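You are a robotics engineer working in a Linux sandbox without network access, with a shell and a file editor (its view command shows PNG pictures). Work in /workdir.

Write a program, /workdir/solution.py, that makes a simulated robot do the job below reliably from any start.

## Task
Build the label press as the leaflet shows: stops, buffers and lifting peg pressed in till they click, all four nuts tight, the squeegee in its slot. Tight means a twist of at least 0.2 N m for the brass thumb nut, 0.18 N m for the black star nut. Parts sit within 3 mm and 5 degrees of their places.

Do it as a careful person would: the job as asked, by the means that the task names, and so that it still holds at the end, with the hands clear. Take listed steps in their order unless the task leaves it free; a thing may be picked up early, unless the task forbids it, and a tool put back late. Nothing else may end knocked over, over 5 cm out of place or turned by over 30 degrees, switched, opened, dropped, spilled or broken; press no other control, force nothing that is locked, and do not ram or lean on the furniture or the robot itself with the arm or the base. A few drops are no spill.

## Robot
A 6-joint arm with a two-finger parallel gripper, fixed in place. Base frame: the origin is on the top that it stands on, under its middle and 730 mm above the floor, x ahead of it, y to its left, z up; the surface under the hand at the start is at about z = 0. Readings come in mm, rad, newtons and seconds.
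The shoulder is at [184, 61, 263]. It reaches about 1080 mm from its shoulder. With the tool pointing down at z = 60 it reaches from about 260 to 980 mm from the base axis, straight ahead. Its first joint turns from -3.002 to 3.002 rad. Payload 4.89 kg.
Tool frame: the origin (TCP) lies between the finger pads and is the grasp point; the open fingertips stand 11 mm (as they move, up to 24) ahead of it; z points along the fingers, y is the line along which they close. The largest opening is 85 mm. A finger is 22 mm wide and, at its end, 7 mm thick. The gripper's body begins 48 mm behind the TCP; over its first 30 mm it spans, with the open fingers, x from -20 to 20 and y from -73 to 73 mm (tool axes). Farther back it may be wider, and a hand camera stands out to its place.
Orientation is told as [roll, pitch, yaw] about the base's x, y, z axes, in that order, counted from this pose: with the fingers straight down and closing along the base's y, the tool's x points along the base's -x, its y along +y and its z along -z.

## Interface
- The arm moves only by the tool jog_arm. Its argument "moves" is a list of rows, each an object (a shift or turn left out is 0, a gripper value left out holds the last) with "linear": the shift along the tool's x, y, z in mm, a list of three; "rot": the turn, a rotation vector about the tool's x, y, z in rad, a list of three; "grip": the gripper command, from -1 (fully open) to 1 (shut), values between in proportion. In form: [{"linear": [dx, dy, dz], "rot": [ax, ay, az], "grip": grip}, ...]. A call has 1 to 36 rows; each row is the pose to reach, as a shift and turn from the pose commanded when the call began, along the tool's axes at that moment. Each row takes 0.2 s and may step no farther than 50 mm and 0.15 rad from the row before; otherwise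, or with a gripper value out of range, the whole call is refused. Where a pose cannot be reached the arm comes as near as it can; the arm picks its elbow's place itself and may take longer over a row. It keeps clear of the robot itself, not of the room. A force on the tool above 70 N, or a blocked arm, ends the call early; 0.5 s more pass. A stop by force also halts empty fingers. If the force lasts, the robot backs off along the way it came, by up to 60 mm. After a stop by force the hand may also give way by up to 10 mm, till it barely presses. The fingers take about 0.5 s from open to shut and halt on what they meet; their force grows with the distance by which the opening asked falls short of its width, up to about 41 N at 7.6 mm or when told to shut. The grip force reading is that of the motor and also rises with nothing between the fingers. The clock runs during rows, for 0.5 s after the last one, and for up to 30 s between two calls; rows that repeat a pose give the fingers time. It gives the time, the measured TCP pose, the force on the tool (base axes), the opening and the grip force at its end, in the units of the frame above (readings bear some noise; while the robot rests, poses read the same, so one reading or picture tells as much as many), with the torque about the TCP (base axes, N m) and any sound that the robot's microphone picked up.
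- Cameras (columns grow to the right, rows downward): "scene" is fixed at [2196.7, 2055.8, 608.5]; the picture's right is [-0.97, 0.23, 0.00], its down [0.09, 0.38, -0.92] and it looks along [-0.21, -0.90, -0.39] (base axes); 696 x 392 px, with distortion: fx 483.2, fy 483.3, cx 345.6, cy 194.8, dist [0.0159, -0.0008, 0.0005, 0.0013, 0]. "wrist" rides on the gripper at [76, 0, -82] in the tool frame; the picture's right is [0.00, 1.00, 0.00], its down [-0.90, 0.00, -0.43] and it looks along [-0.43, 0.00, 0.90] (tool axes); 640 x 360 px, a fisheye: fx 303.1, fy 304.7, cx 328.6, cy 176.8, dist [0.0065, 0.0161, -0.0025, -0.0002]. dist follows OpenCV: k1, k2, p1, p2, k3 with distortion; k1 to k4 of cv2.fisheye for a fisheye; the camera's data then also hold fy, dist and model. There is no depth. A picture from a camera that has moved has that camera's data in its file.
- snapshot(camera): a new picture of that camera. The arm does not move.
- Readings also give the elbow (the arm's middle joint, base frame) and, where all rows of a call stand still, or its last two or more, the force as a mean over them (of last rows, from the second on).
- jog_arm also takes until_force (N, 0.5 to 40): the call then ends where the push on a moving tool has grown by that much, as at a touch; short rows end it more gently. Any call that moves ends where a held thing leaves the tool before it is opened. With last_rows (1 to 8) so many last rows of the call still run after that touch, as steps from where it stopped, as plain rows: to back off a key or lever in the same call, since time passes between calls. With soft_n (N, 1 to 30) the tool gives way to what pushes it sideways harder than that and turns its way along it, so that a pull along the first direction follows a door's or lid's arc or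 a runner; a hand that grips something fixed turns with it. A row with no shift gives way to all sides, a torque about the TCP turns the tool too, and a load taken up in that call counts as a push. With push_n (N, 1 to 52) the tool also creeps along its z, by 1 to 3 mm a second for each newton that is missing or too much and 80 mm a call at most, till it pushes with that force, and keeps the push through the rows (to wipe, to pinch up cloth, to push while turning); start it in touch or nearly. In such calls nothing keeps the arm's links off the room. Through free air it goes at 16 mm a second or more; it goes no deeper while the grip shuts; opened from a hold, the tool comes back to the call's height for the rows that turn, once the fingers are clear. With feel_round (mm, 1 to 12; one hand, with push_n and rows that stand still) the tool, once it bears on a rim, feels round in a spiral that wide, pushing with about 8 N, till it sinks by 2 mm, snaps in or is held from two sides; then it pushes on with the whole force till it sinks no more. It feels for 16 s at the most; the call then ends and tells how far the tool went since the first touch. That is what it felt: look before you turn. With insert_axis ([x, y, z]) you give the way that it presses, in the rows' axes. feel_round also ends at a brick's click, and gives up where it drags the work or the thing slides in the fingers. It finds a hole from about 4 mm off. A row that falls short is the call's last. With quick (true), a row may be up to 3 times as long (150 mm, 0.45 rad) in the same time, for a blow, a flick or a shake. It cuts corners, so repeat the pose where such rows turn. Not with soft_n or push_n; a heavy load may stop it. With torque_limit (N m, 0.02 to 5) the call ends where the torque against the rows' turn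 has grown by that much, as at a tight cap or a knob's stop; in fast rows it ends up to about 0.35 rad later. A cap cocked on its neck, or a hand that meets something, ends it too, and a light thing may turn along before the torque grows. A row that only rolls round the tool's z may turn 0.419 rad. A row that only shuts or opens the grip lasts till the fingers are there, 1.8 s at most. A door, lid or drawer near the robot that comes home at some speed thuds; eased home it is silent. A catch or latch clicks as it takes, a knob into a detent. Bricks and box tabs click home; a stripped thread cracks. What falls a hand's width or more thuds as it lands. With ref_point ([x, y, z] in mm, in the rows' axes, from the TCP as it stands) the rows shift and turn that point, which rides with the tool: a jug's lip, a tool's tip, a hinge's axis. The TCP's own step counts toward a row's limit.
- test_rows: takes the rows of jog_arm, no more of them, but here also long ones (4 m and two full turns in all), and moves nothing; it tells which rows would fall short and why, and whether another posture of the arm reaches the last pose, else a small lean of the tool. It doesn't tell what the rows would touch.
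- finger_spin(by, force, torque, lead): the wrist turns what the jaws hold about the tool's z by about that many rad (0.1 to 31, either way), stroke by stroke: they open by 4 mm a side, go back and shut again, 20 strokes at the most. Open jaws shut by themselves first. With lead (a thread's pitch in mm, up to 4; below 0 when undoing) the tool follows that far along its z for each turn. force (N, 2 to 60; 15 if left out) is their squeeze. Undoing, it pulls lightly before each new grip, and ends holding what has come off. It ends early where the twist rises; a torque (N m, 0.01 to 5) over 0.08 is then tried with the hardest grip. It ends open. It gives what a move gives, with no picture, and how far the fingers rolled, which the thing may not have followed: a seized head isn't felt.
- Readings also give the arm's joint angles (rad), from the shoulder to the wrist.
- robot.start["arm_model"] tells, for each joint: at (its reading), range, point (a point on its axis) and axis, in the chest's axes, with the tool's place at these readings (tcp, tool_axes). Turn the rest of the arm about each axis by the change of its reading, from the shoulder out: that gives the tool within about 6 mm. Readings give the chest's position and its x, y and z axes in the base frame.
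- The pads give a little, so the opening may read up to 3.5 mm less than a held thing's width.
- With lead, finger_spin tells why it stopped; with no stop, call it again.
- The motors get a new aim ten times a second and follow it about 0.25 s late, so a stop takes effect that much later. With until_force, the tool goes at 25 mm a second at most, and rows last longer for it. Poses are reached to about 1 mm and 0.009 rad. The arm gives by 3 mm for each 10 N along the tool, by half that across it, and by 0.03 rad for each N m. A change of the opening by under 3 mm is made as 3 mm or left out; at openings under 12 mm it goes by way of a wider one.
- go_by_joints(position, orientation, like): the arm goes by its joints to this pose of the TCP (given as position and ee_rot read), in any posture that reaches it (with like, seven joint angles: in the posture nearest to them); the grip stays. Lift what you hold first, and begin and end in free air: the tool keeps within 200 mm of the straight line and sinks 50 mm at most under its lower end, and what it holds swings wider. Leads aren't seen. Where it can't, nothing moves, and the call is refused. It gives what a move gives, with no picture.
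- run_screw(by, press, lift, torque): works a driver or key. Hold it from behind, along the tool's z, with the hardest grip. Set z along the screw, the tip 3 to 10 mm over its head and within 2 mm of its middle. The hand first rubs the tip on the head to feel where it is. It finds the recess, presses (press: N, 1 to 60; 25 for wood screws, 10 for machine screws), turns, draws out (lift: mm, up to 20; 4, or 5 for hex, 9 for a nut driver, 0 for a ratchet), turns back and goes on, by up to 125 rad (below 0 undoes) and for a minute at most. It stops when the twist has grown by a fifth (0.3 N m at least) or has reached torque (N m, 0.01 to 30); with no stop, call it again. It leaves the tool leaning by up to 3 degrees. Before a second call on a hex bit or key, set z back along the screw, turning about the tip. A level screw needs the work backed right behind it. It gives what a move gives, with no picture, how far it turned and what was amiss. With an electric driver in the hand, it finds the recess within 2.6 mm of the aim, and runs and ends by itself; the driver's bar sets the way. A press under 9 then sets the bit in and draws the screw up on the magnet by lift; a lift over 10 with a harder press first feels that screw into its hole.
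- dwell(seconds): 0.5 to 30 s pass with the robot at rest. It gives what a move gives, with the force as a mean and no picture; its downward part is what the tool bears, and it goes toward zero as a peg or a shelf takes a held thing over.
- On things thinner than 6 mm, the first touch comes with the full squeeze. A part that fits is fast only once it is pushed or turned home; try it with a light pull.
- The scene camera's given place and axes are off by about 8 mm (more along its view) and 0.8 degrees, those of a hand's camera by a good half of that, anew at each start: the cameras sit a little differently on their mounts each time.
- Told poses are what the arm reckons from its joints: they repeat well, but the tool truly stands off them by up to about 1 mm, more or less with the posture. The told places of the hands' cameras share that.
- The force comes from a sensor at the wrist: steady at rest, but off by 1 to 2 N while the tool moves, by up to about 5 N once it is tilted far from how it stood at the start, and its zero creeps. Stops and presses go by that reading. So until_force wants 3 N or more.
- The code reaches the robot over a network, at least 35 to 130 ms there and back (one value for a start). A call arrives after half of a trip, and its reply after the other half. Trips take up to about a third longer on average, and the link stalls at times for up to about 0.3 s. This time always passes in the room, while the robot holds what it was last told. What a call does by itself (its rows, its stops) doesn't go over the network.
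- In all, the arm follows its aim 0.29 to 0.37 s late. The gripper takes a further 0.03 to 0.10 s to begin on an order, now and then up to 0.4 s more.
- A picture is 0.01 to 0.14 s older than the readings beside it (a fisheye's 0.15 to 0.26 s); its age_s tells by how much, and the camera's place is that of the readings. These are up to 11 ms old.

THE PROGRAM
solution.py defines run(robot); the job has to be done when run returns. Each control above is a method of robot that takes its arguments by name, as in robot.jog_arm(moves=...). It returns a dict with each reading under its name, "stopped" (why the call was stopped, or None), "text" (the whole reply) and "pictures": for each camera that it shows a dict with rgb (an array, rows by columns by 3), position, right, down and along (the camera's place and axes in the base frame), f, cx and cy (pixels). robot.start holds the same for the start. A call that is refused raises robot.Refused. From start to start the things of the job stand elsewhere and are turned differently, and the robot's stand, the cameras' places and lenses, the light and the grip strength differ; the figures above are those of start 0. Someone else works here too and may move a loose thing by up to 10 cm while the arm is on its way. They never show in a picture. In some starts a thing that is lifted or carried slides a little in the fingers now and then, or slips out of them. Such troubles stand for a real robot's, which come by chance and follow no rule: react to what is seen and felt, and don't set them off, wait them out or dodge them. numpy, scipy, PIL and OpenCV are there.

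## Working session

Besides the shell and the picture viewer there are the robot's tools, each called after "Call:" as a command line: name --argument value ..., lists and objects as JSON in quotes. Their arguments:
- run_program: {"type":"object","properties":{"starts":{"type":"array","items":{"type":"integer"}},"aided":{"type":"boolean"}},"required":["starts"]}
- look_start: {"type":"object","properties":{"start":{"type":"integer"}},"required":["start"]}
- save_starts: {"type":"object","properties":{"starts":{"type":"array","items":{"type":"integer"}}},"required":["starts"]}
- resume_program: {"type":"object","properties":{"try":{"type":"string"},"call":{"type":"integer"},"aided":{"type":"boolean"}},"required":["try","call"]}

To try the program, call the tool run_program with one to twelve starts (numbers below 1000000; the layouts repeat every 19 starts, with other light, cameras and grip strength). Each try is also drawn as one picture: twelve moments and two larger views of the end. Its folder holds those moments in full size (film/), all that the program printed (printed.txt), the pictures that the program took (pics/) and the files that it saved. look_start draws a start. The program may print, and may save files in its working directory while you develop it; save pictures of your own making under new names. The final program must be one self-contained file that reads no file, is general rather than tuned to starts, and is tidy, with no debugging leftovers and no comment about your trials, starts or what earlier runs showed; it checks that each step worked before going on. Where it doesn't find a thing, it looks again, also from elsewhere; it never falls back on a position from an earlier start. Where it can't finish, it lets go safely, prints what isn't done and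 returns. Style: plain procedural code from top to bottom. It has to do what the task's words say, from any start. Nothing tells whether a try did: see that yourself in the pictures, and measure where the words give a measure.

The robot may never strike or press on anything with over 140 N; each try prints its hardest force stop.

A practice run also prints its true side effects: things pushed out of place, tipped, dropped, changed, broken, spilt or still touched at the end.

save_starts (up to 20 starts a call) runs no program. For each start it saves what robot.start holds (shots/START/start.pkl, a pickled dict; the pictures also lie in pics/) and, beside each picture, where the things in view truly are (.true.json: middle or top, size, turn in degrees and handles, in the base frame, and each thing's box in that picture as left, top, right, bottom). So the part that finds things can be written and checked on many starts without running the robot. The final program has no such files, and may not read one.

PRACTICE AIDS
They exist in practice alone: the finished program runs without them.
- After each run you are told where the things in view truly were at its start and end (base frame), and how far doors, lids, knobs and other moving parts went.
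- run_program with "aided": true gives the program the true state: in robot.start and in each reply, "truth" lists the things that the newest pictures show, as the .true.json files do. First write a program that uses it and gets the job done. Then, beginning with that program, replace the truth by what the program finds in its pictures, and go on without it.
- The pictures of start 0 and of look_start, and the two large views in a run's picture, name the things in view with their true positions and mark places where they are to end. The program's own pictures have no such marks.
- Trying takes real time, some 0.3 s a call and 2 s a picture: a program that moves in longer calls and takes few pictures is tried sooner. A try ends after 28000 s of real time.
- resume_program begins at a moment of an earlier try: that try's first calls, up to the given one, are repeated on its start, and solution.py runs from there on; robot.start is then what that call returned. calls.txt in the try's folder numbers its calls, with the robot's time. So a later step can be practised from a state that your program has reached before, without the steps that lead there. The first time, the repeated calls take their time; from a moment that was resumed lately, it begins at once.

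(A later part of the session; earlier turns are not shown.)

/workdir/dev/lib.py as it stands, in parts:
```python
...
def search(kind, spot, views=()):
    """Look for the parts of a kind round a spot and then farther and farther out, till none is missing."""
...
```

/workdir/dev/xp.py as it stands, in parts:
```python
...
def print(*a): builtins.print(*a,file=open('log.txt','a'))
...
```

```bash
cd /workdir; cat runs/064_start249/log.txt | cut -c1-200 | sed -n 200,330p | grep -v "    press \|stopped jog" ; ls runs/064_start249/pics | head -100 | tr '\n' ' '; cat src/b_kinds.py
```

```text
[ 984s c501 p98]    measure stop [ 0.43  1.2  -0.01] [-0.49 -1.9  -1.  ] 0.47 0.51 0.84
[ 986s c503 p98]    pick short -0.44 [0.4, -0.2, -0.2]
[ 988s c504 p98]    gap 13.9 13.7 [0.1, -0.4, 0.0]
[ 993s c508 p99]    refit base 3 [-0.43  0.24  0.14] [ 0.12 -0.33  0.38] 0.85
[ 993s c508 p99]    measure stop [-0.31 -0.56  0.01] [-0.16 -0.31 -0.  ] 0.26 0.27 0.88
[ 997s c510 p99]    fit_in 0 (0, 0) left 6.96 depth -0.7 [-0.3, -0.2, 1.4] [-0.01, -0.07, 0.02]
[1006s c511 p99]    felt [-2.35 -1.15  6.66] [0.0, -0.3, 0.5]
[1009s c513 p100]    refit base 3 [ 0.02 -0.15 -0.09] [ 0.31 -0.09  0.14] 0.84
[1009s c513 p100]    slid [ 0.05  2.85 -0.23] 0.27 0.56
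[1009s c513 p100]    measure stop [0.29 0.1  0.  ] [-0.54  0.13 -0.04] 0.35 0.55 0.42
[1012s c515 p100]    fit_in 1 (0, 0) left 10.15 depth -0.7 [-0.2, 0.4, 0.2] [-0.01, -0.05, 0.01]
[1016s c518 p100]    fit_in 2 [1. 0.] left 8.1 depth -0.7 [-0.3, 0.1, 0.4] [0.0, -0.03, 0.01]
[1020s c521 p100]    fit_in 3 [0.5  0.87] left 6.4 depth -0.7 [-0.6, -0.3, 0.2] [0.0, -0.06, 0.01]
[1024s c524 p100]    fit_in 4 [-0.5   0.87] left 6.5 depth -0.7 [-0.9, 1.9, 0.4] [0.02, -0.12, -0.01]
[1028s c527 p100]    fit_in 5 [-1.  0.] left 7.8 depth -0.7 [0.0, 0.8, 0.0] [-0.03, 0.0, 0.04]
[1032s c530 p100]    fit_in 6 [-0.5  -0.87] left 10.6 depth -0.7 [-0.1, -0.3, 0.2] [-0.01, 0.03, 0.01]
[1037s c533 p100]    fit_in 7 [ 0.5  -0.87] left 5.2 depth -0.7 [-0.5, 1.4, 0.8] [0.05, -0.03, 0.01]
[1039s c536 p101]    refit base 3 [-0.14 -0.12  0.02] [ 0.25 -0.43 -0.25] 0.82
[1039s c536 p101]    measure stop [-0.17  0.01  0.31] [-0.08 -0.43  0.  ] 0.32 0.42 0.56
[1067s c554 p101]   MISHAP the stop did not click
[1073s c560 p103]    refit base 3 [ 0.43  0.22 -0.29] [-0.65 -0.09 -1.16] 0.81
[1077s c564 p105]    measure stop [ 0.89 -2.22 -1.27] [14.31 -2.88  0.01] 0.59 0.63 0.88
[1103s c581 p105]   MISHAP the stop did not click
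[1108s c587 p107]    refit base 3 [-0.   -0.08  0.11] [-0.06  0.09  0.58] 0.86
[1112s c591 p109]    measure stop [-0.08  0.18 -1.48] [3.52 3.1  0.06] 0.59 0.63 0.87
[1113s c591 p109]   plan stop [ 438.7 -373.4   27.3] yaw -86 tilt 1 score 0.62 sh 0.66 ('goal', np.float64(13.7), np.float64(-0.0))
[1117s c595 p110]    measure stop [ 0.53  1.09 -0.  ] [0.94 0.04 0.01] 0.49 0.53 0.85
[1119s c597 p110]    pick short 0.67 [0.4, 0.2, 0.5]
[1120s c598 p110]    gap 13.6 13.7 [0.3, -0.2, 0.6]
[1125s c602 p111]    refit base 3 [-0.4   0.15  0.12] [0.24 0.06 0.76] 0.84
[1125s c602 p111]    measure stop [ 0.21  0.04 -0.  ] [ 0.15 -0.06  0.  ] 0.36 0.39 0.87
[1128s c604 p111]    fit_in 0 (0, 0) left 7.56 depth -0.7 [-0.4, -0.1, 1.0] [-0.02, -0.06, 0.04]
[1143s c605 p111]    felt [-0.12  0.96  0.16] [-0.1, 1.3, 2.3]
[1146s c608 p112]    refit base 3 [ 0.   -0.19 -0.07] [ 0.38 -0.29  0.23] 0.86
[1146s c608 p112]    measure stop [0.18 0.   0.59] [-1.49  1.14 -0.  ] 0.89 0.9 0.97
251_wrist.json 251_wrist.png 273_wrist.json 273_wrist.png 275_wrist.json 275_wrist.png 277_wrist.json 277_wrist.png 279_wrist.json 279_wrist.png 302_wrist.json 302_wrist.png 304_wrist.json 304_wrist.png 306_wrist.json 306_wrist.png 308_wrist.json 308_wrist.png 312_wrist.json 312_wrist.png 320_wrist.json 320_wrist.png 326_wrist.json 326_wrist.png 331_wrist.json 331_wrist.png 333_wrist.json 333_wrist.png 335_wrist.json 335_wrist.png 337_wrist.json 337_wrist.png 339_wrist.json 339_wrist.png 341_wrist.json 341_wrist.png 343_wrist.json 343_wrist.png 345_wrist.json 345_wrist.png 347_wrist.json 347_wrist.png 349_wrist.json 349_wrist.png 371_wrist.json 371_wrist.png 374_wrist.json 374_wrist.png 376_wrist.json 376_wrist.png 378_wrist.json 378_wrist.png 400_wrist.json 400_wrist.png 402_wrist.json 402_wrist.png 404_wrist.json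 404_wrist.png 406_wrist.json 406_wrist.png 410_wrist.json 410_wrist.png 417_wrist.json 417_wrist.png 424_wrist.json 424_wrist.png 428_wrist.json 428_wrist.png 430_wrist.json 430_wrist.png 432_wrist.json 432_wrist.png 434_wrist.json 434_wrist.png 456_wrist.json 456_wrist.png 458_wrist.json 458_wrist.png 460_wrist.json 460_wrist.png 462_wrist.json 462_wrist.png 464_wrist.json 464_wrist.png 466_wrist.json 466_wrist.png 468_wrist.json 468_wrist.png 470_wrist.json 470_wrist.png 472_wrist.json 472_wrist.png 474_wrist.json 474_wrist.png 479_wrist.json 479_wrist.png 486_wrist.json 486_wrist.png 491_wrist.json 491_wrist.png from a_geo import *
# ---------------------------------------------------------------- the things of the job

DECK = 14.0
ROUNDING = {'rounded box': 3.5, 'rounded rod': 1.5}
PEG_HOLES = [(-28, -25), (-28, 25), (30, -53), (104, -60), (104, 60)]
RACK_HOLES = [(120, 44 * k - 110) for k in range(6)]
SIDES = (-1, 1)
LEAFLET_LEAN = pose(turn=(0, -0.465, 0))
TABLE = [box(-540, 210, -600, 600, -25, 0)]


def plate(thickness):
    return [box(-33, 33, -13, 13, 0, thickness)] + [hole(22 * k, 0, 0, thickness, 4.6) for k in SIDES]


def knob(radius, bore):
    return [rod(0, 0, 6, 16, radius), rod(0, 0, 0, 6, 7), hole(0, 0, 0, 16, bore)]


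def trough(x0, x1, y0, y1, z0, z1, wall, end):
    return [box(x0, x1, y0, y0 + wall, z0, z1), box(x0, x1, y1 - wall, y1, z0, z1),
            box(x0, x0 + end, y0 + wall, y1 - wall, z0, z1), box(x1 - end, x1, y0 + wall, y1 - wall, z0, z1)]


SHAPES = {
    'base': [box(-135, 135, -125, 125, 2, DECK), box(-20, 75, -45, 45, DECK, 24)]
    + trough(14.4, 115.6, 98.4, 115.6, DECK, 28, 5, 4) + [hole(x, y, 4, DECK, 4.05) for x, y in PEG_HOLES]
    + [solid for k in SIDES for solid in (box(-68, -54, 55 * k, 75 * k, DECK, 18.5),
                                          rod(-117, 101 * k, DECK, 51.2, 3.8), rod(-73, 101 * k, DECK, 45, 3.5))],
    'fittings board': [box(-150, 150, -135, 135, 0, 9), box(105, 135, -130, 130, 9, 21),
                       box(-51, -43, -115, 115, 9, 17), box(-7, 1, -115, 115, 9, 17)]
    + [hole(x, y, 9, 21, 4.6) for x, y in RACK_HOLES],
    'screen board': [box(-170, 170, -135, 135, 0, 9)] + trough(-131, -29, 96, 114, 9, 23, 5.2, 4)
    + [box(134, 166, 56 * k, 64 * k, 9, 17) for k in SIDES],
    'leaflet': moved([box(-3, 0, -210, 210, 0, 304)], LEAFLET_LEAN),
    'stop': [rod(0, 0, 0, 11, 6.85), rod(0, 0, -8.7, 0, 3.6)],
    'buffer': [rod(0, 0, 0, 13, 9, 'rounded rod'), rod(0, 0, -8.7, 0, 3.7)],
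    'lifting peg': [rod(0, 0, 11.7, 23.7, 11, 'rounded rod'), rod(0, 0, 0, 11.7, 7.5), rod(0, 0, -9.5, 0, 3.8)],
    'shim': plate(5),
    'keeper': plate(8),
    'block': [box(4.5 * k, 33 * k, -13, 13, 0, 14.8) for k in SIDES] + [box(-4.5, 4.5, -13, 13, 0, 6)]
    + [hole(22 * k, 0, 0, 14.8, 4.6) for k in SIDES],
    'hinge bar': [box(-9.7, 9.7, -85, 85, 0, 19.7), box(9.7, 45, -85, 85, 0, 8)] + [rod(31, 45 * k, 8, 43.3, 3) for k in SIDES]
    + moved([rod(0, 10.3, -110.5, -85, 3.6), rod(0, 10.3, 85, 110.5, 3.6)], pose(turn=(np.pi / 2, 0, 0))),
    'thumb nut': knob(12.7, 4.1),
    'star nut': knob(12.6, 3.1),
    'screen': [box(-73, 73, -63, 63, 0, 1)] + trough(-95, 95, -85, 85, 0, 18, 22, 22)
    + [hole(-84, 45 * k, 0, 18, 3.6) for k in SIDES] + [hole(84, 0, 0, 18, 4.1)],
    'strip': [box(-10, 10, -75, 75, 0, 8)] + [hole(0, 45 * k, 0, 8, 3.55) for k in SIDES],
    'squeegee': [box(-45, 45, -8, 8, 17.5, 58, 'rounded box'), box(-45, 45, -2.9, 2.9, 0, 17.5)],
}

# How many there are of each part, and its colour.
PARTS = {'stop': (3, 'red'), 'buffer': (2, 'dark'), 'shim': (2, 'blue'), 'block': (2, 'light'),
         'hinge bar': (1, 'light'), 'keeper': (2, 'light'), 'thumb nut': (2, 'yellow'), 'screen': (1, 'purple'),
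         'strip': (1, 'orange'), 'star nut': (2, 'dark'), 'lifting peg': (1, 'yellow'), 'squeegee': (1, 'tan')}
PEGS = ('stop', 'buffer', 'lifting peg')
NUTS = ('thumb nut', 'star nut')
ROUND = PEGS + NUTS
HINGED = ('hinge bar', 'screen', 'strip', 'star nut', 'lifting peg')
PITCH = {'thumb nut': 1.25, 'star nut': 1.0}

# The things that show their colour only in part: the colour, where it shows, and what covers it.
MARKS = {'base': ('green', SHAPES['base'][:1], SHAPES['base'][1:6]),
         'fittings board': ('brown', SHAPES['fittings board'][:1], []),
         'screen board': ('brown', SHAPES['screen board'][:1], []),
         'screen': ('purple', SHAPES['screen'][:1], []),
         'squeegee': ('tan', SHAPES['squeegee'][:1], [])}

# The turns that take a part from upright to the other ways in which it can come to rest.
ON_END, ON_SIDE, UPSIDE_DOWN = (0, np.pi / 2, 0), (np.pi / 2, 0, 0), (np.pi, 0, 0)
ON_SHANK = (0, 1.1, 0)
TUMBLES = {**{kind: (ON_END, UPSIDE_DOWN) for kind in NUTS}, **{kind: (ON_END, UPSIDE_DOWN, ON_SHANK) for kind in PEGS},
           'block': (ON_SIDE, UPSIDE_DOWN), 'keeper': (ON_SIDE,), 'strip': (ON_END,), 'squeegee': (ON_SIDE, ON_END)}

# The steps in the leaflet's order: the part, the thing that it goes on, and its place on that thing.
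STEPS = (
    [('stop', 'base', (x, y, DECK)) for x, y in PEG_HOLES[:3]]
    + [('buffer', 'base', (x, y, DECK)) for x, y in PEG_HOLES[3:]]
    + [('shim', 'base', (-95, 101 * k, DECK)) for k in SIDES]
    + [('block', 'base', (-95, 101 * k, 19)) for k in SIDES]
    + [('hinge bar', 'base', (-95, 0, 18.7))]
    + [('keeper', 'base', (-95, 101 * k, 33.8)) for k in SIDES]
    + [('thumb nut', 'base', (-117, 101 * k, 41.8)) for k in SIDES]
    + [('screen', 'hinge bar', (115, 0, 8)), ('strip', 'hinge bar', (31, 0, 26))]
    + [('star nut', 'hinge bar', (31, 45 * k, 34)) for k in SIDES]
    + [('lifting peg', 'screen', (84, 0, 18)), ('squeegee', 'base', (65, 107, DECK))]
)

# For each part: how high over its place it first meets the press, and from how high it may be left to slide home.
ENTRY = {'stop': (8.7, 5), 'buffer': (8.7, 5), 'lifting peg': (9.5, 5.5), 'shim': (37.2, 3), 'block': (32.2, 2),
         'hinge bar': (15, 0), 'keeper': (17.4, 2), 'thumb nut': (9.4, 0), 'screen': (35.3, 0), 'strip': (17.3, 1),
         'star nut': (9.4, 0), 'squeegee': (14, 0)}


def bottom(kind, T):
    """The height of what a part rests on; a peg that stands upright rests on its shoulder."""
    return T[2, 3] if kind in PEGS and T[2, 2] > 0.9 else corners(moved(SHAPES[kind], T))[:, 2].min()


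def rests(kind):
    """The poses in which a thing can rest on the level z = 0, the upright one first."""
    tumbled = [pose(turn=turn) for turn in TUMBLES.get(kind, ())]
    return [np.eye(4)] + [shifted(T, -bottom(kind, T) * Z) for T in tumbled]


def span_of(kind):
    return size(corners(SHAPES[kind])[:, :2]).max()


def middle(thing):
    return apply(thing['pose'], SHAPES[thing['kind']][0][1][:3, 3] * Z)


def shape_of(*group):
    return [solid for thing in group for solid in moved(SHAPES[thing['kind']], thing['pose'])]
```

```bash
cd /workdir; cat src/h_plan.py; cat dev/seq.py
```

```text
from g_world import *
# ---------------------------------------------------------------- choosing a grip

OPENING = 7
TOPPLING = pose((0, 0, 8.3), (0, 0.97, 0))  # The strip, let go so, falls from its edge onto its face.
MAP_CORNER, MAP_SIZE = np.array([0, -1200]), np.array([900, 1600])

# Where the fingers may take hold of each part: a solid, and the axis along which they close on it.
HANDLES = {
    **{kind: [(SHAPES[kind][0], Y)] for kind in NUTS},
    **{kind: [(SHAPES[kind][0], Y), (SHAPES[kind][-1], Y), (box(-3, 3, -3, 3, *length), Z)]
       for kind, length in zip(PEGS, ((-8.7, 11), (-8.7, 13), (-9.5, 23.7)))},
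    'shim': [(SHAPES['shim'][0], axis) for axis in (X, Y)],
    'keeper': [(SHAPES['keeper'][0], axis) for axis in (X, Y, Z)],
    'block': [(box(-33, 33, -13, 13, 0, 14.8), axis) for axis in (X, Y)],
    'hinge bar': [(box(-9.7, 9.7, -85, 85, 8, 19.7), X)],
    'screen': list(zip(SHAPES['screen'][1:5], (Y, Y, X, X))),
    'strip': [(SHAPES['strip'][0], axis) for axis in (X, Z)],
    'squeegee': [(SHAPES['squeegee'][0], Y), (box(-45, 45, -8, 8, 0, 58), Z)],
}


def symmetries(kind):
    """The turns that leave a part as it was."""
    if kind in ROUND:
        return [flat(0, 0, 0, k * np.pi / 12) for k in range(24)]
    axes = (Z, X, Y) if kind in ('shim', 'keeper', 'strip') else (Z,) if kind in ('block', 'squeegee') else ()
    return [np.eye(4)] + [pose(turn=np.pi * axis) for axis in axes]


@functools.lru_cache(None)
def hand_points(width):
    """Points on the fingers' ends, on their links and on the hand's body, as the hand opens from a grip."""
    fingers = moved(finger_shape(width + OPENING), pose((0, 0, fingertip(width) - fingertip(width + OPENING))))
    ends = [(sort, place @ pose(-np.sign(place[1, 3]) * Y), half + Y) for sort, place, half in fingers[:2]]
    ends = skin(ends, 3.7)
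    is_low = ends[:, 2] > fingertip(width) - 20
    return ends[is_low], np.r_[ends[~is_low][::4], skin(fingers[2:], 9)], skin(HAND_BODY, 16)


@functools.lru_cache(None)
def grips(kind):
    """The ways to grip a part: the tool's poses in its frame, the widths between the pads, what each costs, and
    whether it is firm; one that is not takes hold with a corner of the pads."""
    found = []
    for (sort, place, half), across in HANDLES[kind]:
        width, (a, b) = 2 * half @ across, [axis for axis in (X, Y, Z) if axis @ across == 0]
        if 'rod' in sort:
            face = apply(place, grid([0], [0], np.arange(0.25 - half[2], half[2], 0.5)))
            ideal, angles = min(len(face), 20), np.arange(13)
            slides, depths = (1.3, 2.6, 4, 6, 8, 9.5, 11), (2, 3, 3.7, 4.4, 5.2, 6, 7, 8.5, 10, 12, 14)
        else:
            face = apply(place, grid(*(np.arange(0.5 - h, h) if h else [0] for h in half * (1 - across))))
            ideal = np.minimum(np.sort([2 * half @ a, 2 * half @ b]), (15, 20)).prod()
            angles = np.arange(1 if kind in PEGS else 24)
            slides, depths = (4, 8, 13, 22, 35, 48, 60), (4, 5.5, 7, 8.5, 10, 12, 14, 16)
        hand = np.concatenate(hand_points(width))
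        for angle, slide in grid(angles * np.pi / 12, np.r_[0, slides, np.negative(slides)]):
            along = np.cos(angle) * b + np.sin(angle) * a
            side = np.cross(across, along)
            under = face[np.abs((face - place[:3, 3]) @ side - slide) < 10]
            for depth in depths if len(under) else ():
                tip = (under @ along).min() - 0.4 + depth
                pressed = under[under @ along < tip]
                G = np.eye(4)
                G[:3, :3] = np.c_[side, across, along]
                G[:3, 3] = place[:3, 3] + slide * side + (tip - fingertip(width) - place[:3, 3] @ along) * along
                share = len(pressed) / ideal
                if share < (0.4 if 'rod' in sort else 0.15) or distances(SHAPES[kind], apply(G, hand)).min() < 1.2:
                    continue
                off_centre = (pressed.mean(0) - G[:3, 3]) @ side
                cost = 9 * max(1 - share, 0) ** 2 + 0.02 * off_centre ** 2 + 0.04 * size(pressed.mean(0)[:2])
                cost += 0.02 * width + 0.5 * abs(np.sin(2 * angle)) + 0.5 * max(5 - depth, 0)
                found += [(G @ flat(0, 0, 0, flip), width, cost, share >= 0.4) for flip in (0, np.pi)]
    return tuple(np.array(column) for column in zip(*found))


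def height_maps(shape, margin=0):
    """For each of some distances, a map of the highest surface within that distance and a margin of each point."""
    top = np.zeros(MAP_SIZE, np.float32)
    for points in sorted(map(hull, solids(shape)), key=lambda points: points[:, 2].max()):
        outline = cv2.convexHull(np.int32(16 * (points[:, :2] - MAP_CORNER)[:, ::-1]))
        cv2.fillConvexPoly(top, outline, points[:, 2].max(), shift=4)
    forms = {r: cv2.MORPH_ELLIPSE if r < 5 else cv2.MORPH_RECT for r in (0, 1, 2, 4, 8, 35)}
    return {r: cv2.dilate(top, cv2.getStructuringElement(form, (2 * (r + margin) + 1,) * 2)) for r, form in forms.items()}


def placed(poses, points):
    return np.float32(points) @ np.float32(poses[:, :3, :3]).transpose(0, 2, 1) + np.float32(poses[:, None, :3, 3])


def sunk(points, *maps):
    """For each map and set of points, how far the lowest of the points is under the map's surface."""
    cells = np.clip(np.int32(points[..., :2] - MAP_CORNER + 0.5), 0, MAP_SIZE - 1)
    return [(top[cells[..., 0], cells[..., 1]] - points[..., 2]).max(1) for top in maps]


def crowding(poses, widths, maps, allowance, roll=0.0):
    """What it costs to put the hand at each pose, with the last joint near an angle, and by how much it has to
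    stay higher, within an allowance."""
    lean, slant = np.arccos(np.clip(-poses[:, 2, 2], -1, 1)), np.arcsin(np.clip(np.abs(poses[:, 2, 1]), 0, 1))
    cost, lift = np.full(len(poses), np.inf), np.zeros(len(poses))
    for width in np.unique(widths):
        ends, links, body = hand_points(width)
        chosen = np.flatnonzero((lean < 1.15) & (slant < 0.7) & (widths == width))
        chosen = chosen[sunk(placed(poses[chosen], ends[::7]), maps[1])[0] + 0.9 <= allowance]
        tight, close, clear = sunk(placed(poses[chosen], ends), maps[1], maps[2], maps[4])
        links_tight, links_clear = sunk(placed(poses[chosen], links), maps[4], maps[8])
        need = np.max([tight + 0.9, links_tight + 1.5, sunk(placed(poses[chosen], body), maps[8])[0] + 4, 0 * tight], 0)
        T = poses[chosen]
        T[:, 2, 3] += need
        reached, rolls, arm = arm_at(T)
        spare = np.minimum(room(arm) - LINK, room(placed(T, HAND_OUTLINE)) - 6)
        is_fine = (need <= allowance) & reached & (spare > 2) & (sunk(arm - np.outer(LINK_HEIGHTS, Z), maps[35])[0] < 0)
        cost[chosen] = np.where(is_fine, 0.4 * need + 1.5 * (close > need) + 0.6 * (clear > need) + 0.5 * (links_clear > need)
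                                + 0.4 * np.maximum(tight + 2 - need, 0) + 0.06 * (rolls - roll) ** 2
                                + 0.15 * np.maximum(15 - spare, 0), np.inf)
        lift[chosen] = need
    return cost + 1.5 * lean ** 2 + 4 * slant ** 2, lift


def ways_to_hold(part, T, usable, allowance, roll=0.0, margin=0):
    """For each usable grip, the best of the turns of a part at T that look alike: its cost, the turn, and the lift."""
    kind, (G, widths, _, _) = part['kind'], grips(part['kind'])
    maps, turns = height_maps(scenery(part, *things('leaflet')), margin), np.array(symmetries(kind))
    if kind in ROUND:
        turns = flat(0, 0, 0, np.arctan2(T[2, 1], T[2, 0])) @ turns
    costs, lifts = np.full((len(turns), len(G)), np.inf), np.zeros((len(turns), len(G)))
    for k, turn in enumerate(turns):
        costs[k, usable], lifts[k, usable] = crowding(T @ turn @ G[usable], widths[usable], maps, allowance, roll)
    choice = costs.argmin(0), np.arange(len(G))
    return costs[choice], turns[choice[0]], lifts[choice]


def over_grip(T, height):
    """The pose by some height over T from which the pads slide down to T in their own planes."""
    up = Z - T[2, 1] * T[:3, 1]
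    return shifted(T, height * up / up[2])


def plan_picks(part, firmly=True):
    is_firm = grips(part['kind'])[3]
    return ways_to_hold(part, part['pose'], is_firm | (not firmly), 0.6, margin=state['margin'])


def plan_move(part, picks, place, allowance, to_spin=False):
    """The best of the picks with which to put a part at a place, or None; it may be let go above the place by an
    allowance. A nut that is to be spun has to be held along the tool's axis."""
    G, widths, total, _ = grips(part['kind'])
    total = total + picks[0]
    if to_spin:
        total[(G[:, 2, 2] > -0.999) | (size(G[:, :2, 3]) > 0.1)] = np.inf
    if not np.isfinite(total.min()):
        return None
    costs, turns, lifts = ways_to_hold(part, place, np.isfinite(total), allowance, -0.3 * to_spin)
    total = total + 1.3 * costs
    for j in np.argsort(total)[:min(np.isfinite(total).sum(), 60):4]:
        pick, load = part['pose'] @ picks[1][j] @ G[j], apply(inv(G[j]), corners(SHAPES[part['kind']]))
        above = corners(shape_of(part))[:, 2].max() - corners(moved(finger_shape(widths[j])[:2], pick))[:, 2].min()
        if route(pick, place @ turns[j] @ G[j], load) and route(tool(), over_grip(pick, above + 30)):
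            return {'spin': picks[1][j], 'rise': picks[2][j], 'above': above, 'grip': G[j], 'width': widths[j],
                    'place': place, 'turn': turns[j], 'lift': lifts[j]}
    return None


def rack_places(part):
    """The rack's empty holes, those with the most room round them first."""
    others = [middle(thing) for thing in loose(*PARTS) if thing is not part] + [1e3 * Z]
    places = [board['pose'] @ pose((x, y, 21)) for board in things('fittings board') for x, y in RACK_HOLES]
    gaps = [size(others - T[:3, 3]).min() for T in places]
    return [places[i] for i in np.argsort(gaps)[::-1] if gaps[i] > 20]


def flat_places(part):
    """The ways to lay a part on the roomiest spots of the boards."""
    kind, span = part['kind'], span_of(part['kind'])
    top = height_maps(scenery(part, *things('leaflet')))[0][::4, ::4]

    def highest(field, reach):
        return cv2.dilate(field, cv2.getStructuringElement(cv2.MORPH_ELLIPSE, (2 * int(reach / 4) + 1,) * 2))

    spots = np.c_[grid(*map(range, top.shape)) * 4 + MAP_CORNER, top.ravel()]
    is_flat = (highest(top, span + 14) + highest(-top, span + 14) < 1) & (np.abs(top - 9) < 2)
    cost = sum(highest(top, span + reach) - top for reach in (25, 45, 80)).ravel() + 0.25 * np.abs(spots[:, 0] - 480)
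    cost += 0.02 * size(spots - part['pose'][:3, 3]) + 3 * np.maximum(np.abs(size(spots[:, :2] - FOOT[:2]) - 560) - 230, 0)
    cost[~is_flat.ravel()] = np.inf
    ways = sorted(rests(kind)[kind in PEGS:3], key=lambda T: -T[2, 2]) if kind != 'strip' else [np.eye(4), TOPPLING]
    for _ in range(3):
        if np.isfinite(cost.min()):
            spot = spots[cost.argmin()]
            cost[size(spots - spot) < 70] = np.inf
            yaws = (1.6, -1.6, 3.1, 0) if kind in ROUND else (1.6, 0, 0.8, -0.8)
            yield from (flat(*spot, yaw) @ rest for rest in ways for yaw in yaws)


def plan_way(part, goal, halts, firmly=True):
    """The first move of a part toward its goal, or None; it may be put down on the way so many times, and has to
    be if it is not gripped firmly."""
    kind, picks = part['kind'], plan_picks(part, firmly)
    plan = plan_move(part, picks, goal, ENTRY[kind][1], kind in NUTS) if firmly else None
    if plan or halts == 0:
        return plan
    for place in (rack_places(part)[:3] if kind in PEGS else []) + [*flat_places(part)] * (halts > (kind in PEGS)):
        plan = plan_move(part, picks, place, ENTRY[kind][1] if kind in PEGS and place[2, 2] > 0.9 else 1.5)
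        if plan:
            was, part['pose'] = part['pose'], place
            onward = kind == 'strip' or plan_way(part, goal, halts - 1)
            part['pose'] = was
            if onward:
                return plan
    return None


def plan_nudge(part):
    """A level shift that takes a part out from between its neighbours and no nearer to falling off the table."""
    was, start, maps = part['pose'], middle(part), height_maps(scenery(part))
    points = inside_of(part['kind'], was)

    def trouble(shift):
        way = np.concatenate([points + t * shift for t in (0.25, 0.5, 0.75, 1)])
        in_the_way = np.mean(sunk(way[:, None], maps[0])[0] > 0)
        hemmed_in = np.mean(np.array(sunk(points[:, None] + shift, maps[4], maps[8])) > 0)
        overhang = max(min(inside_table(start), 35) - inside_table(start + shift), 0)
        return 100 * in_the_way + 10 * hemmed_in + 0.5 * overhang + 0.04 * size(shift)

    def grip_cost(shift):
        part['pose'] = shifted(was, shift)
        cost = (grips(part['kind'])[2] + ways_to_hold(part, part['pose'], grips(part['kind'])[3], 0.6, margin=2)[0]).min()
        part['pose'] = was
        return min(cost, 20)

    shifts = [length * flat(0, 0, 0, k * np.pi / 8)[:3, 0] for length in (12, 17, 22, 35, 55, 80) for k in range(16)]
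    return min(sorted(shifts, key=trouble)[:20], key=lambda shift: trouble(shift) + grip_cost(shift))
import sys,glob,cv2,numpy as np
run,a,b=sys.argv[1],int(sys.argv[2]),int(sys.argv[3]); s=float(sys.argv[4]) if len(sys.argv)>4 else 0.4; c=int(sys.argv[5]) if len(sys.argv)>5 else 5
num=lambda x:int(x.split('/')[-1].split('_')[0])
pics=[p for p in sorted(glob.glob(f'/workdir/runs/{run}/pics/*wrist.png'),key=num) if a<=num(p)<=b]
ims=[]
for p in pics:
    im=cv2.resize(cv2.imread(p),None,fx=s,fy=s,interpolation=cv2.INTER_AREA); cv2.putText(im,str(num(p)),(3,14),0,0.5,(0,255,255),1); ims.append(im)
while len(ims)%c: ims.append(0*ims[0])
cv2.imwrite('/workdir/dev/v.png',np.vstack([np.hstack(ims[i:i+c]) for i in range(0,len(ims),c)]))
```

```bash
cd /workdir; python3 - <<'E'
import cv2,numpy as np
ims=[]
for n in (251,273,275,277,279,304,308,312,337,339,341,343):
    im=cv2.imread(f'runs/064_start249/pics/{n}_wrist.png')
    im=cv2.resize(im[60:300,170:490],None,fx=1.1,fy=1.1); cv2.putText(im,str(n),(3,14),0,0.5,(0,255,255),1); ims.append(im)
cv2.imwrite('dev/v.png',np.vstack([np.hstack(ims[i:i+4]) for i in range(0,12,4)]))
E
sed -n 1,40p runs/064_start249/calls.txt | cut -c1-150 | head -5; grep -n "" runs/063_start249/log.txt | sed -n 1,80p | grep -v "    press " | cut -c1-190
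```

```text
1 2.1 s jog_arm
2 7.0 s jog_arm
3 7.1 s snapshot
4 9.7 s jog_arm
5 9.8 s snapshot
1:[  66s c23 p11] base [ 466.56 -424.93   -0.  ] 3.12 0.81 [ 1.   -1.96 -1.47] [ 1.72 -4.47 -9.05]
2:[ 147s c35 p17]   board fittings board [ 441.  -137.9    4.5] yaw 0 tilt 0 score 0.67 sh 0.00
3:[ 218s c53 p26]   board screen board [ 440.6 -728.     4.5] yaw 1 tilt 0 score 0.77 sh 0.00
4:[ 218s c53 p26] base [ 466.6 -424.9    8. ] yaw 179 tilt 0 score 0.56 sh 0.00
5:[ 218s c53 p26] leaflet [ 226.1 -386.9  135.2] yaw 2 tilt 0 score 0.80 sh 0.00
6:[ 218s c53 p26] fittings board [ 441.  -137.9    4.5] yaw 0 tilt 0 score 0.67 sh 0.00
7:[ 218s c53 p26] shim [ 416.2 -228.    19.5] yaw 0 tilt 0 score 0.87 sh 0.89
8:[ 218s c53 p26] shim [ 416.1 -168.    19.5] yaw 0 tilt 0 score 0.80 sh 0.83
9:[ 218s c53 p26] stop [533.6 -97.1  15.8] yaw 45 tilt 90 score 0.66 sh 0.70
10:[ 218s c53 p26] stop [ 338.6 -247.5   15.9] yaw -88 tilt 90 score 0.63 sh 0.67
11:[ 218s c53 p26] stop [ 394.  -263.    15.9] yaw -102 tilt 90 score 0.62 sh 0.66
12:[ 218s c53 p26] lifting peg [560.5 -27.8  38.7] yaw -0 tilt 0 score 0.69 sh 0.74
13:[ 218s c53 p26] thumb nut [ 477.2 -255.    20. ] yaw -0 tilt 0 score 0.67 sh 0.78
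14:[ 218s c53 p26] thumb nut [ 494.  -151.9   20. ] yaw 0 tilt 0 score 0.65 sh 0.77
15:[ 218s c53 p26] star nut [341.7 -36.2  20. ] yaw 0 tilt 0 score 0.78 sh 0.79
16:[ 218s c53 p26] buffer [ 561.3 -159.    27.5] yaw 0 tilt 0 score 0.68 sh 0.77
17:[ 218s c53 p26] star nut [518.9 -31.7  20. ] yaw -0 tilt 0 score 0.68 sh 0.73
18:[ 218s c53 p26] buffer [ 491.1 -103.4   18. ] yaw -111 tilt 90 score 0.61 sh 0.66
19:[ 218s c53 p26] block [ 329.6 -192.9   16.4] yaw 90 tilt 0 score 0.77 sh 0.92
20:[ 218s c53 p26] keeper [415.8 -48.   21. ] yaw 0 tilt 0 score 0.73 sh 0.93
21:[ 218s c53 p26] keeper [ 416.  -108.1   21. ] yaw 0 tilt 0 score 0.69 sh 0.85
22:[ 218s c53 p26] block [ 323.1 -106.1   16.4] yaw 23 tilt 0 score 0.61 sh 0.84
23:[ 218s c53 p26] screen board [ 440.6 -728.     4.5] yaw 1 tilt 0 score 0.77 sh 0.00
24:[ 218s c53 p26] screen [ 346.6 -858.5    9.7] yaw -131 tilt 1 score 0.61 sh 0.92
25:[ 218s c53 p26] strip [ 590.6 -725.6   21. ] yaw 1 tilt 0 score 0.79 sh 0.93
26:[ 218s c53 p26] hinge bar [ 505.5 -726.9   18.9] yaw 1 tilt 0 score 0.50 sh 0.74
27:[ 218s c53 p26] squeegee [ 387.3 -698.6   46.8] yaw 169 tilt 0 score 0.61 sh 0.78
28:[ 218s c53 p26] STEP 0 ('stop', 'base', (-28, -25, 14.0))
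29:[ 223s c53 p26]   plan stop [533.6 -97.1  15.8] yaw 45 tilt 90 score 0.66 sh 0.70 (array([ 480.  , -204.  ,   15.85]), np.float64(7.2), np.float64(-0.0))
30:[ 235s c57 p27]    measure stop [-0.54 -0.19  0.  ] [ -1.01   0.86 -11.57] 0.63 0.65 0.95
31:[ 238s c59 p27]    pick short 0.49 [-0.3, -0.5, -0.1]
32:[ 239s c60 p27]    gap 7.5 7.2 [-0.2, -0.4, -0.2]
33:[ 250s c67 p28]    measure stop [0.8  0.01 0.  ] [-2.88 -0.07 29.08] 0.67 0.72 0.88
34:[ 251s c67 p28]   plan stop [ 480.5 -198.5   15.8] yaw -88 tilt 90 score 0.66 sh 0.70 ('goal', np.float64(13.7), np.float64(3.7889695167541504))
35:[ 255s c72 p29]    measure stop [ 0.13 -0.28 -0.  ] [0.32 0.02 2.93] 0.78 0.82 0.91
36:[ 258s c74 p29]    pick short 0.15 [0.2, 0.3, -0.2]
37:[ 260s c75 p29]    gap 13.6 13.7 [0.5, -0.1, 0.1]
38:[ 268s c79 p30]    refit base 1 [0.14 0.   0.3 ] [0.18 0.28 1.98] 0.91
39:[ 268s c79 p30]    measure stop [ 0.38 -0.18 -0.68] [-0.04  0.21  0.  ] 0.59 0.75 0.62
40:[ 272s c81 p30]    fit_in 0 (0, 0) left 4.35 depth 3.99 [-3.6, -0.7, -1.7] [-0.1, -0.1, 0.04]
41:[ 274s c84 p31]    refit base 1 [-0.2   0.09 -0.04] [-0.14  0.24 -1.22] 0.95
42:[ 274s c84 p31]    measure stop [-0.04  0.1   0.06] [-1.78 -2.19 -0.  ] 0.82 0.84 0.96
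43:[ 281s c89 p31]    stopped jog_arm stopped in row 6: the force on the tool changed by as much as was asked; the commanded pose now lies on the row's line, as far along as the tool got [50
57:[ 303s c103 p31] STEP 1 ('stop', 'base', (-28, 25, 14.0))
58:[ 306s c103 p31]   plan stop [ 338.6 -247.5   15.9] yaw -88 tilt 90 score 0.63 sh 0.67 (array([ 480.  , -212.  ,   15.85]), np.float64(19.7), np.float64(-0.0))
59:[ 310s c108 p32]    measure stop [ 0.25 -1.87  0.01] [ 0.57 -2.18 18.29] 0.89 0.91 0.95
60:[ 312s c110 p32]    pick short 0.67 [-0.4, -0.6, 0.1]
61:[ 315s c111 p32]    gap 20.1 19.7 [-0.3, -0.1, 3.4]
62:[ 327s c118 p33]    measure stop [ 2.59 -0.28 -0.01] [-1.97 -0.05  7.75] 0.92 0.94 0.95
63:[ 328s c118 p33]   plan stop [ 482.4 -206.8   15.8] yaw 2 tilt 90 score 0.63 sh 0.67 ('goal', np.float64(13.7), np.float64(4.781843662261963))
64:[ 335s c123 p34]    measure stop [-0.05  0.31  0.  ] [0.68 0.03 1.01] 0.73 0.74 0.97
65:[ 337s c125 p34]    pick short 0.12 [0.7, 0.5, -1.1]
66:[ 338s c126 p34]    gap 13.6 13.7 [0.1, 0.2, -1.1]
67:[ 350s c130 p35]    refit base 2 [-0.    0.54  0.22] [-0.44 -1.18 -4.18] 0.72
68:[ 350s c130 p35]    measure stop [ 0.29  0.01 -0.3 ] [ 0.09  0.43 -0.  ] 0.54 0.71 0.57
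69:[ 352s c132 p35]    fit_in 0 (0, 0) left 6.19 depth 4.98 [-2.6, 0.4, -1.8] [-0.13, -0.16, 0.09]
70:[ 356s c133 p35]    stopped jog_arm stopped in row 2: the force on the tool passed its limit at 70 N (the readings are from after the stop); the commanded pose is now the measured one [51
71:[ 356s c133 p35]    felt [2.29 0.85 4.09] [-1.9, 0.6, -1.2]
72:[ 359s c136 p36]    refit base 2 [ 0.04  0.08 -0.23] [ 0.52 -0.35  1.01] 0.76
73:[ 359s c136 p36]    measure stop [-0.1  -0.11  1.37] [ 2.22 -2.96  0.  ] 0.82 0.86 0.91
74:[ 366s c141 p36]    stopped jog_arm stopped in row 7: the force on the tool changed by as much as was asked; the commanded pose now lies on the row's line, as far along as the tool got [4
80:[ 375s c147 p36] STEP 2 ('stop', 'base', (30, -53, 14.0))
```

View /workdir/dev/v.png

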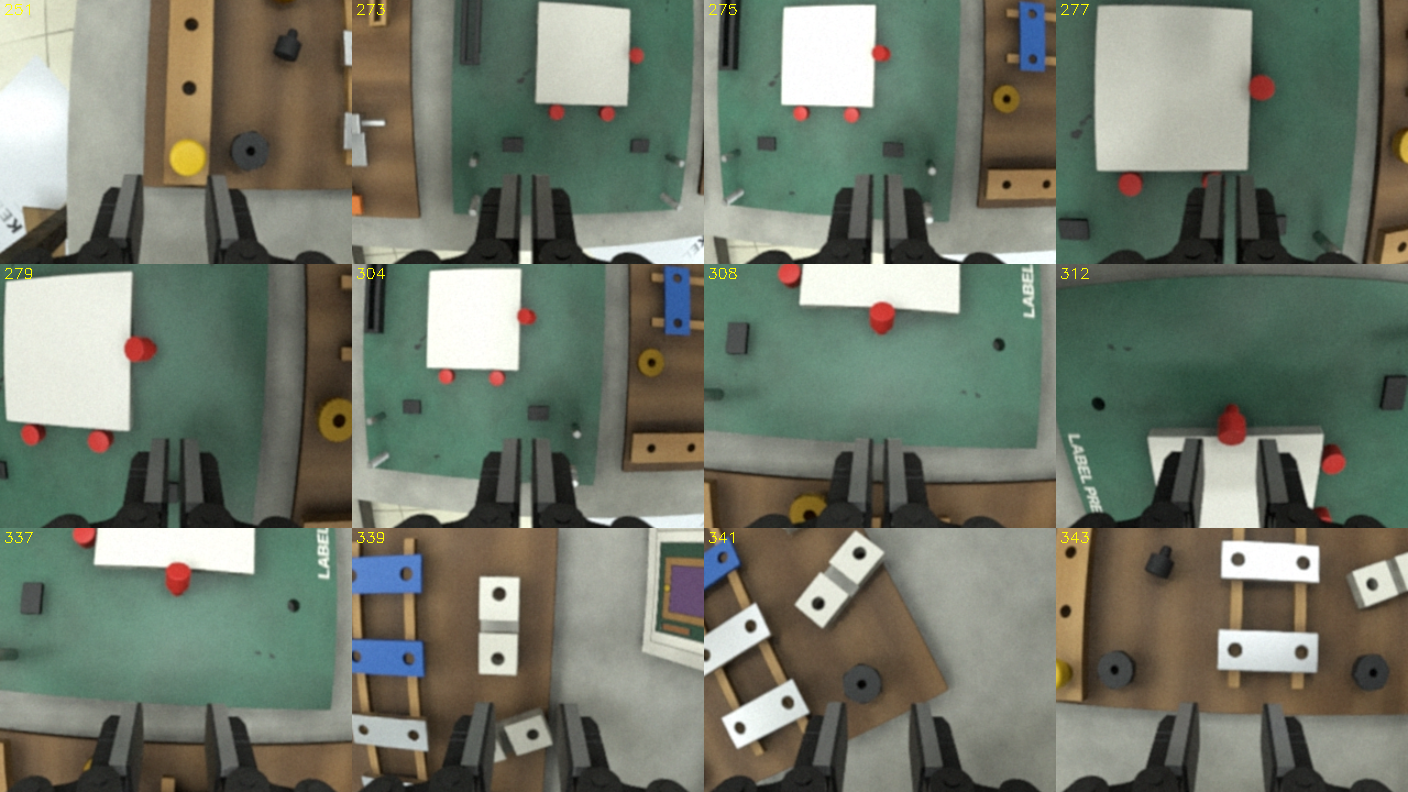

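```bash
cd /workdir; grep -n "" runs/063_start249/log.txt | sed -n 80,135p | grep -v "    press " | cut -c1-260 | sed 's/stopped jog_arm stopped in row//; s/the force on the tool changed by as much as was asked; the commanded pose now lies on the row.s line, as far along as the tool got/touch/'
python3 - <<'E'
import glob,re,collections
res=collections.defaultdict(list)
for f in sorted(glob.glob('/workdir/runs/0[56]*_start*/log.txt')):
    step=None;first=None;last=None
    for l in open(f):
        m=re.search(r"STEP (\d+) \('([a-z ]+)'",l)
        if m: step=(int(m[1]),m[2])
        m=re.search(r"press \[([^\]]*)\] \[([^\]]*)\] (\w+)",l)
        if m:
            F=[float(x) for x in m[1].split()]; P=[float(x) for x in m[2].split()]
            if F==[0,0,0]: first=P[2]; cl=False
            if m[3]=='True' and first is not None and step:
                res[step[1],'ok'].append(first); first=None
        if 'did not click' in l and first is not None and step:
            res[step[1],'vain'].append(first); first=None
import numpy as np
for k,v in res.items(): print(k,len(v),np.round(np.percentile(v,[0,5,25,50,75,95,99,100]),1))
E
```

```text
80:[ 375s c147 p36] STEP 2 ('stop', 'base', (30, -53, 14.0))
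81:[ 377s c147 p36]   plan stop [ 394.  -263.    15.9] yaw -102 tilt 90 score 0.62 sh 0.66 (array([ 480.  , -212.  ,   15.85]), np.float64(7.2), np.float64(-0.0))
82:[ 382s c152 p37]    measure stop [-0.22 -1.25 -0.01] [-0.42 -1.8  48.9 ] 0.75 0.81 0.85
83:[ 385s c154 p37]    pick short -0.71 [-0.4, -0.4, -0.3]
84:[ 387s c155 p37]    gap 7.5 7.2 [-0.6, -0.3, -0.1]
85:[ 398s c162 p38]    measure stop [ 1.45  0.59 -0.  ] [-1.05 -0.03 33.83] 0.68 0.71 0.92
86:[ 399s c162 p38]   plan stop [ 481.1 -205.9   15.8] yaw -87 tilt 90 score 0.62 sh 0.66 (array([ 561.21, -247.64,   21.  ]), np.float64(13.7), np.float64(3.7880406379699707))
87:[ 403s c167 p39]    measure stop [ 0.09 -1.07  0.  ] [0.18 0.02 6.67] 0.68 0.7 0.95
88:[ 405s c169 p39]    pick short 0.14 [0.2, -0.1, -0.9]
89:[ 407s c170 p39]    gap 13.9 13.7 [0.8, 0.3, -0.7]
90:[ 414s c174 p40]    refit fittings board 1 [-0.23 -0.5  -0.1 ] [-1.66 -1.68  2.72] 0.94
91:[ 414s c174 p40]    measure stop [ 0.09  0.15 -0.02] [-0.25 -0.38 -0.  ] 0.58 0.69 0.7
92:[ 417s c176 p40]    fit_in 0 (0, 0) left 3.53 depth 3.99 [-3.1, 1.1, -1.8] [0.04, -0.09, -0.12]
93:[ 421s c179 p41]    measure stop [ 0.12 -0.24 -0.01] [ 0.18  0.16 -0.  ] 0.75 0.81 0.86
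94:[ 422s c179 p41]   plan stop [ 561.3 -247.9   26.5] yaw 154 tilt 0 score 0.62 sh 0.66 ('goal', np.float64(13.7), np.float64(-0.0))
95:[ 426s c184 p42]    measure stop [ 0.47 -0.16 -0.01] [-1.86  0.54  0.  ] 0.85 0.95 0.8
96:[ 428s c186 p42]    pick short -0.11 [0.2, 0.0, -0.4]
97:[ 430s c187 p42]    gap 13.9 13.7 [-0.5, -0.3, -0.2]
98:[ 436s c191 p43]    refit base 3 [-0.53 -0.56  0.03] [0.42 0.11 2.87] 0.81
99:[ 436s c191 p43]    slid [ 0.98 -1.92 -2.2 ] 0.39 0.76
100:[ 436s c191 p43]    measure stop [ 0.06  0.02 -0.  ] [-0.38 -0.02 -0.  ] 0.66 0.76 0.75
101:[ 439s c193 p43]     5: touch [436.0, -362.5, 50.0] [0.2, -0.6, 0.0]
102:[ 439s c193 p43]    fit_in 0 (0, 0) left 6.09 depth -0.7 [0.2, -0.6, 0.0] [0.02, 0.01, 0.0]
103:[ 458s c194 p43]    felt [ 1.85 -2.13  2.79] [-3.3, -7.2, 7.6]
104:[ 461s c197 p44]    refit base 3 [ 0.16 -0.04 -0.15] [ 0.43 -0.1   0.36] 0.79
105:[ 461s c197 p44]    measure stop [ 0.33 -0.    0.29] [ 0.36  2.48 -0.  ] 0.2 0.27 0.54
106:[ 461s c197 p44]    measure stop [ 0.12 -0.08  0.53] [-3.96 43.09 -1.24] 0.17 0.23 0.55
107:[ 461s c197 p44]   MISHAP the stop is not where it was put
108:[ 466s c203 p46]    refit base 3 [ 0.18 -0.19  0.17] [-0.48  0.62 -1.28] 0.85
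109:[ 469s c207 p48]    measure stop [ 0.35 -0.72  1.17] [-7.33 -5.33  0.03] 0.42 0.48 0.77
110:[ 499s c219 p54]   board fittings board [ 440.7 -137.8    4.5] yaw 0 tilt 0 score 0.94 sh 0.00
111:[ 514s c223 p54]     2: touch [438.6, -371.9, 58.8] [-0.2, -0.7, 1.0]
124:[ 539s c236 p54]   MISHAP the stop did not click
125:[ 544s c242 p56]    refit base 3 [ 0.06 -0.22 -0.05] [0.04 0.41 0.77] 0.85
126:[ 550s c246 p58]    measure stop [ 0.18 -0.24  0.23] [-1.96 -2.4   0.01] 0.47 0.53 0.79
127:[ 553s c250 p58]     3: touch [438.9, -372.2, 58.9] [-0.4, -0.6, 0.5]
('stop', 'ok') 80 [49.5 49.6 49.9 50.1 50.3 50.6 50.9 51.4]
('buffer', 'ok') 62 [51.2 51.2 51.5 51.9 52.  52.3 52.5 52.5]
('lifting peg', 'ok') 30 [72.  76.1 79.6 84.5 87.8 90.3 91.9 92.6]
('lifting peg', 'vain') 1 [91.4 91.4 91.4 91.4 91.4 91.4 91.4 91.4]
('stop', 'vain') 13 [58.8 58.9 59.  59.  59.1 59.2 59.2 59.2]
```

```bash
cd /workdir; cat > solution.py <<'E'
import numpy as np
def run(robot):
    print(robot.start['position'], robot.start['ee_rot'])
    r = robot.snapshot(camera='wrist')
    for t in r['truth']:
        if 'stop' in str(t.get('name')) or 'base' in str(t.get('name')): print(t)
E
sed -n 183,198p runs/063_start249/calls.txt
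```

```text
183 360.8 s jog_arm
184 360.9 s snapshot
185 362.7 s jog_arm
186 364.7 s jog_arm
187 366.0 s jog_arm
188 367.5 s jog_arm
189 369.5 s jog_arm
190 371.4 s jog_arm
191 371.5 s snapshot
192 373.1 s jog_arm
193 374.6 s jog_arm
194 391.9 s jog_arm
195 393.6 s jog_arm
196 395.2 s jog_arm
197 395.4 s snapshot
198 396.5 s jog_arm
```

Call:
resume_program --try "063_start249" --call 191 --aided true

```text
start 249: the program ran to its end; ended at 372 s after 1 calls; force stops 1, the hardest at 70 N; side effects: lp stop0 is still touched; picture: runs/065_start249/film.png
truly, at the start (base frame, mm): press base middle [466.0, -426.0, 26.0], turned -91.0 degrees; blue shim middle [416.0, -229.0, 20.0], turned 90.0 degrees; white bearing block middle [329.0, -194.0, 16.0], turned -180.0 degrees; keeper plate middle [416.0, -109.0, 21.0], turned 90.0 degrees; blue shim middle [416.0, -169.0, 20.0], turned 90.0 degrees; white bearing block middle [323.0, -107.0, 16.0], turned -67.0 degrees; keeper plate middle [416.0, -49.0, 21.0], turned 90.0 degrees; hinge bar middle [523.0, -728.0, 31.0], turned 91.0 degrees; label screen middle [346.0, -859.0, 18.0], turned -41.0 degrees; orange clamp strip middle [590.0, -727.0, 21.0], turned 91.0 degrees; small squeegee middle [387.0, -699.0, 38.0], turned -102.0 degrees; red lay stop middle [398.0, -264.0, 16.0], turned 172.0 degrees; red lay stop middle [530.0, -101.0, 16.0], turned 47.0 degrees; red lay stop middle [342.0, -247.0, 16.0], turned -163.0 degrees; black buffer middle [562.0, -160.0, 23.0], turned -65.0 degrees; black buffer middle [490.0, -108.0, 18.0], turned 70.0 degrees
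truly, at the end (base frame, mm): press base middle [466.0, -426.0, 26.0], turned -91.0 degrees; blue shim middle [416.0, -229.0, 20.0], turned 90.0 degrees; white bearing block middle [329.0, -194.0, 16.0], turned -180.0 degrees; keeper plate middle [416.0, -109.0, 21.0], turned 90.0 degrees; blue shim middle [416.0, -169.0, 20.0], turned 90.0 degrees; white bearing block middle [323.0, -107.0, 16.0], turned -67.0 degrees; keeper plate middle [416.0, -49.0, 21.0], turned 90.0 degrees; hinge bar middle [523.0, -728.0, 31.0], turned 91.0 degrees; label screen middle [346.0, -859.0, 18.0], turned -41.0 degrees; orange clamp strip middle [590.0, -727.0, 21.0], turned 91.0 degrees; small squeegee middle [387.0, -699.0, 38.0], turned -102.0 degrees; red lay stop middle [438.0, -371.0, 38.0], turned -85.0 degrees; red lay stop middle [495.0, -401.0, 15.0], turned -25.0 degrees; black buffer middle [562.0, -160.0, 23.0], turned -65.0 degrees; brass thumb nut middle [477.0, -256.0, 17.0], turned 104.0 degrees; brass thumb nut middle [494.0, -153.0, 17.0], turned 82.0 degrees
[436.9, -361.5, 63.7] [0.005, -0.004, -1.464]
{'name': 'press base', 'centre': [466.0, -426.0, 26.0], 'size': [250.0, 270.0, 52.0], 'yaw': -91.0, 'tilt': 0, 'foot_top_z': [0.0, 52.0]}
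{'name': 'red lay stop', 'centre': [438.0, -371.0, 38.0], 'size': [14.0, 14.0, 20.0], 'yaw': -85.0, 'tilt': 0, 'foot_top_z': [28.0, 48.0]}
{'name': 'red lay stop', 'centre': [495.0, -401.0, 15.0], 'size': [14.0, 14.0, 20.0], 'yaw': -25.0, 'tilt': 0, 'foot_top_z': [5.0, 25.0]}
```

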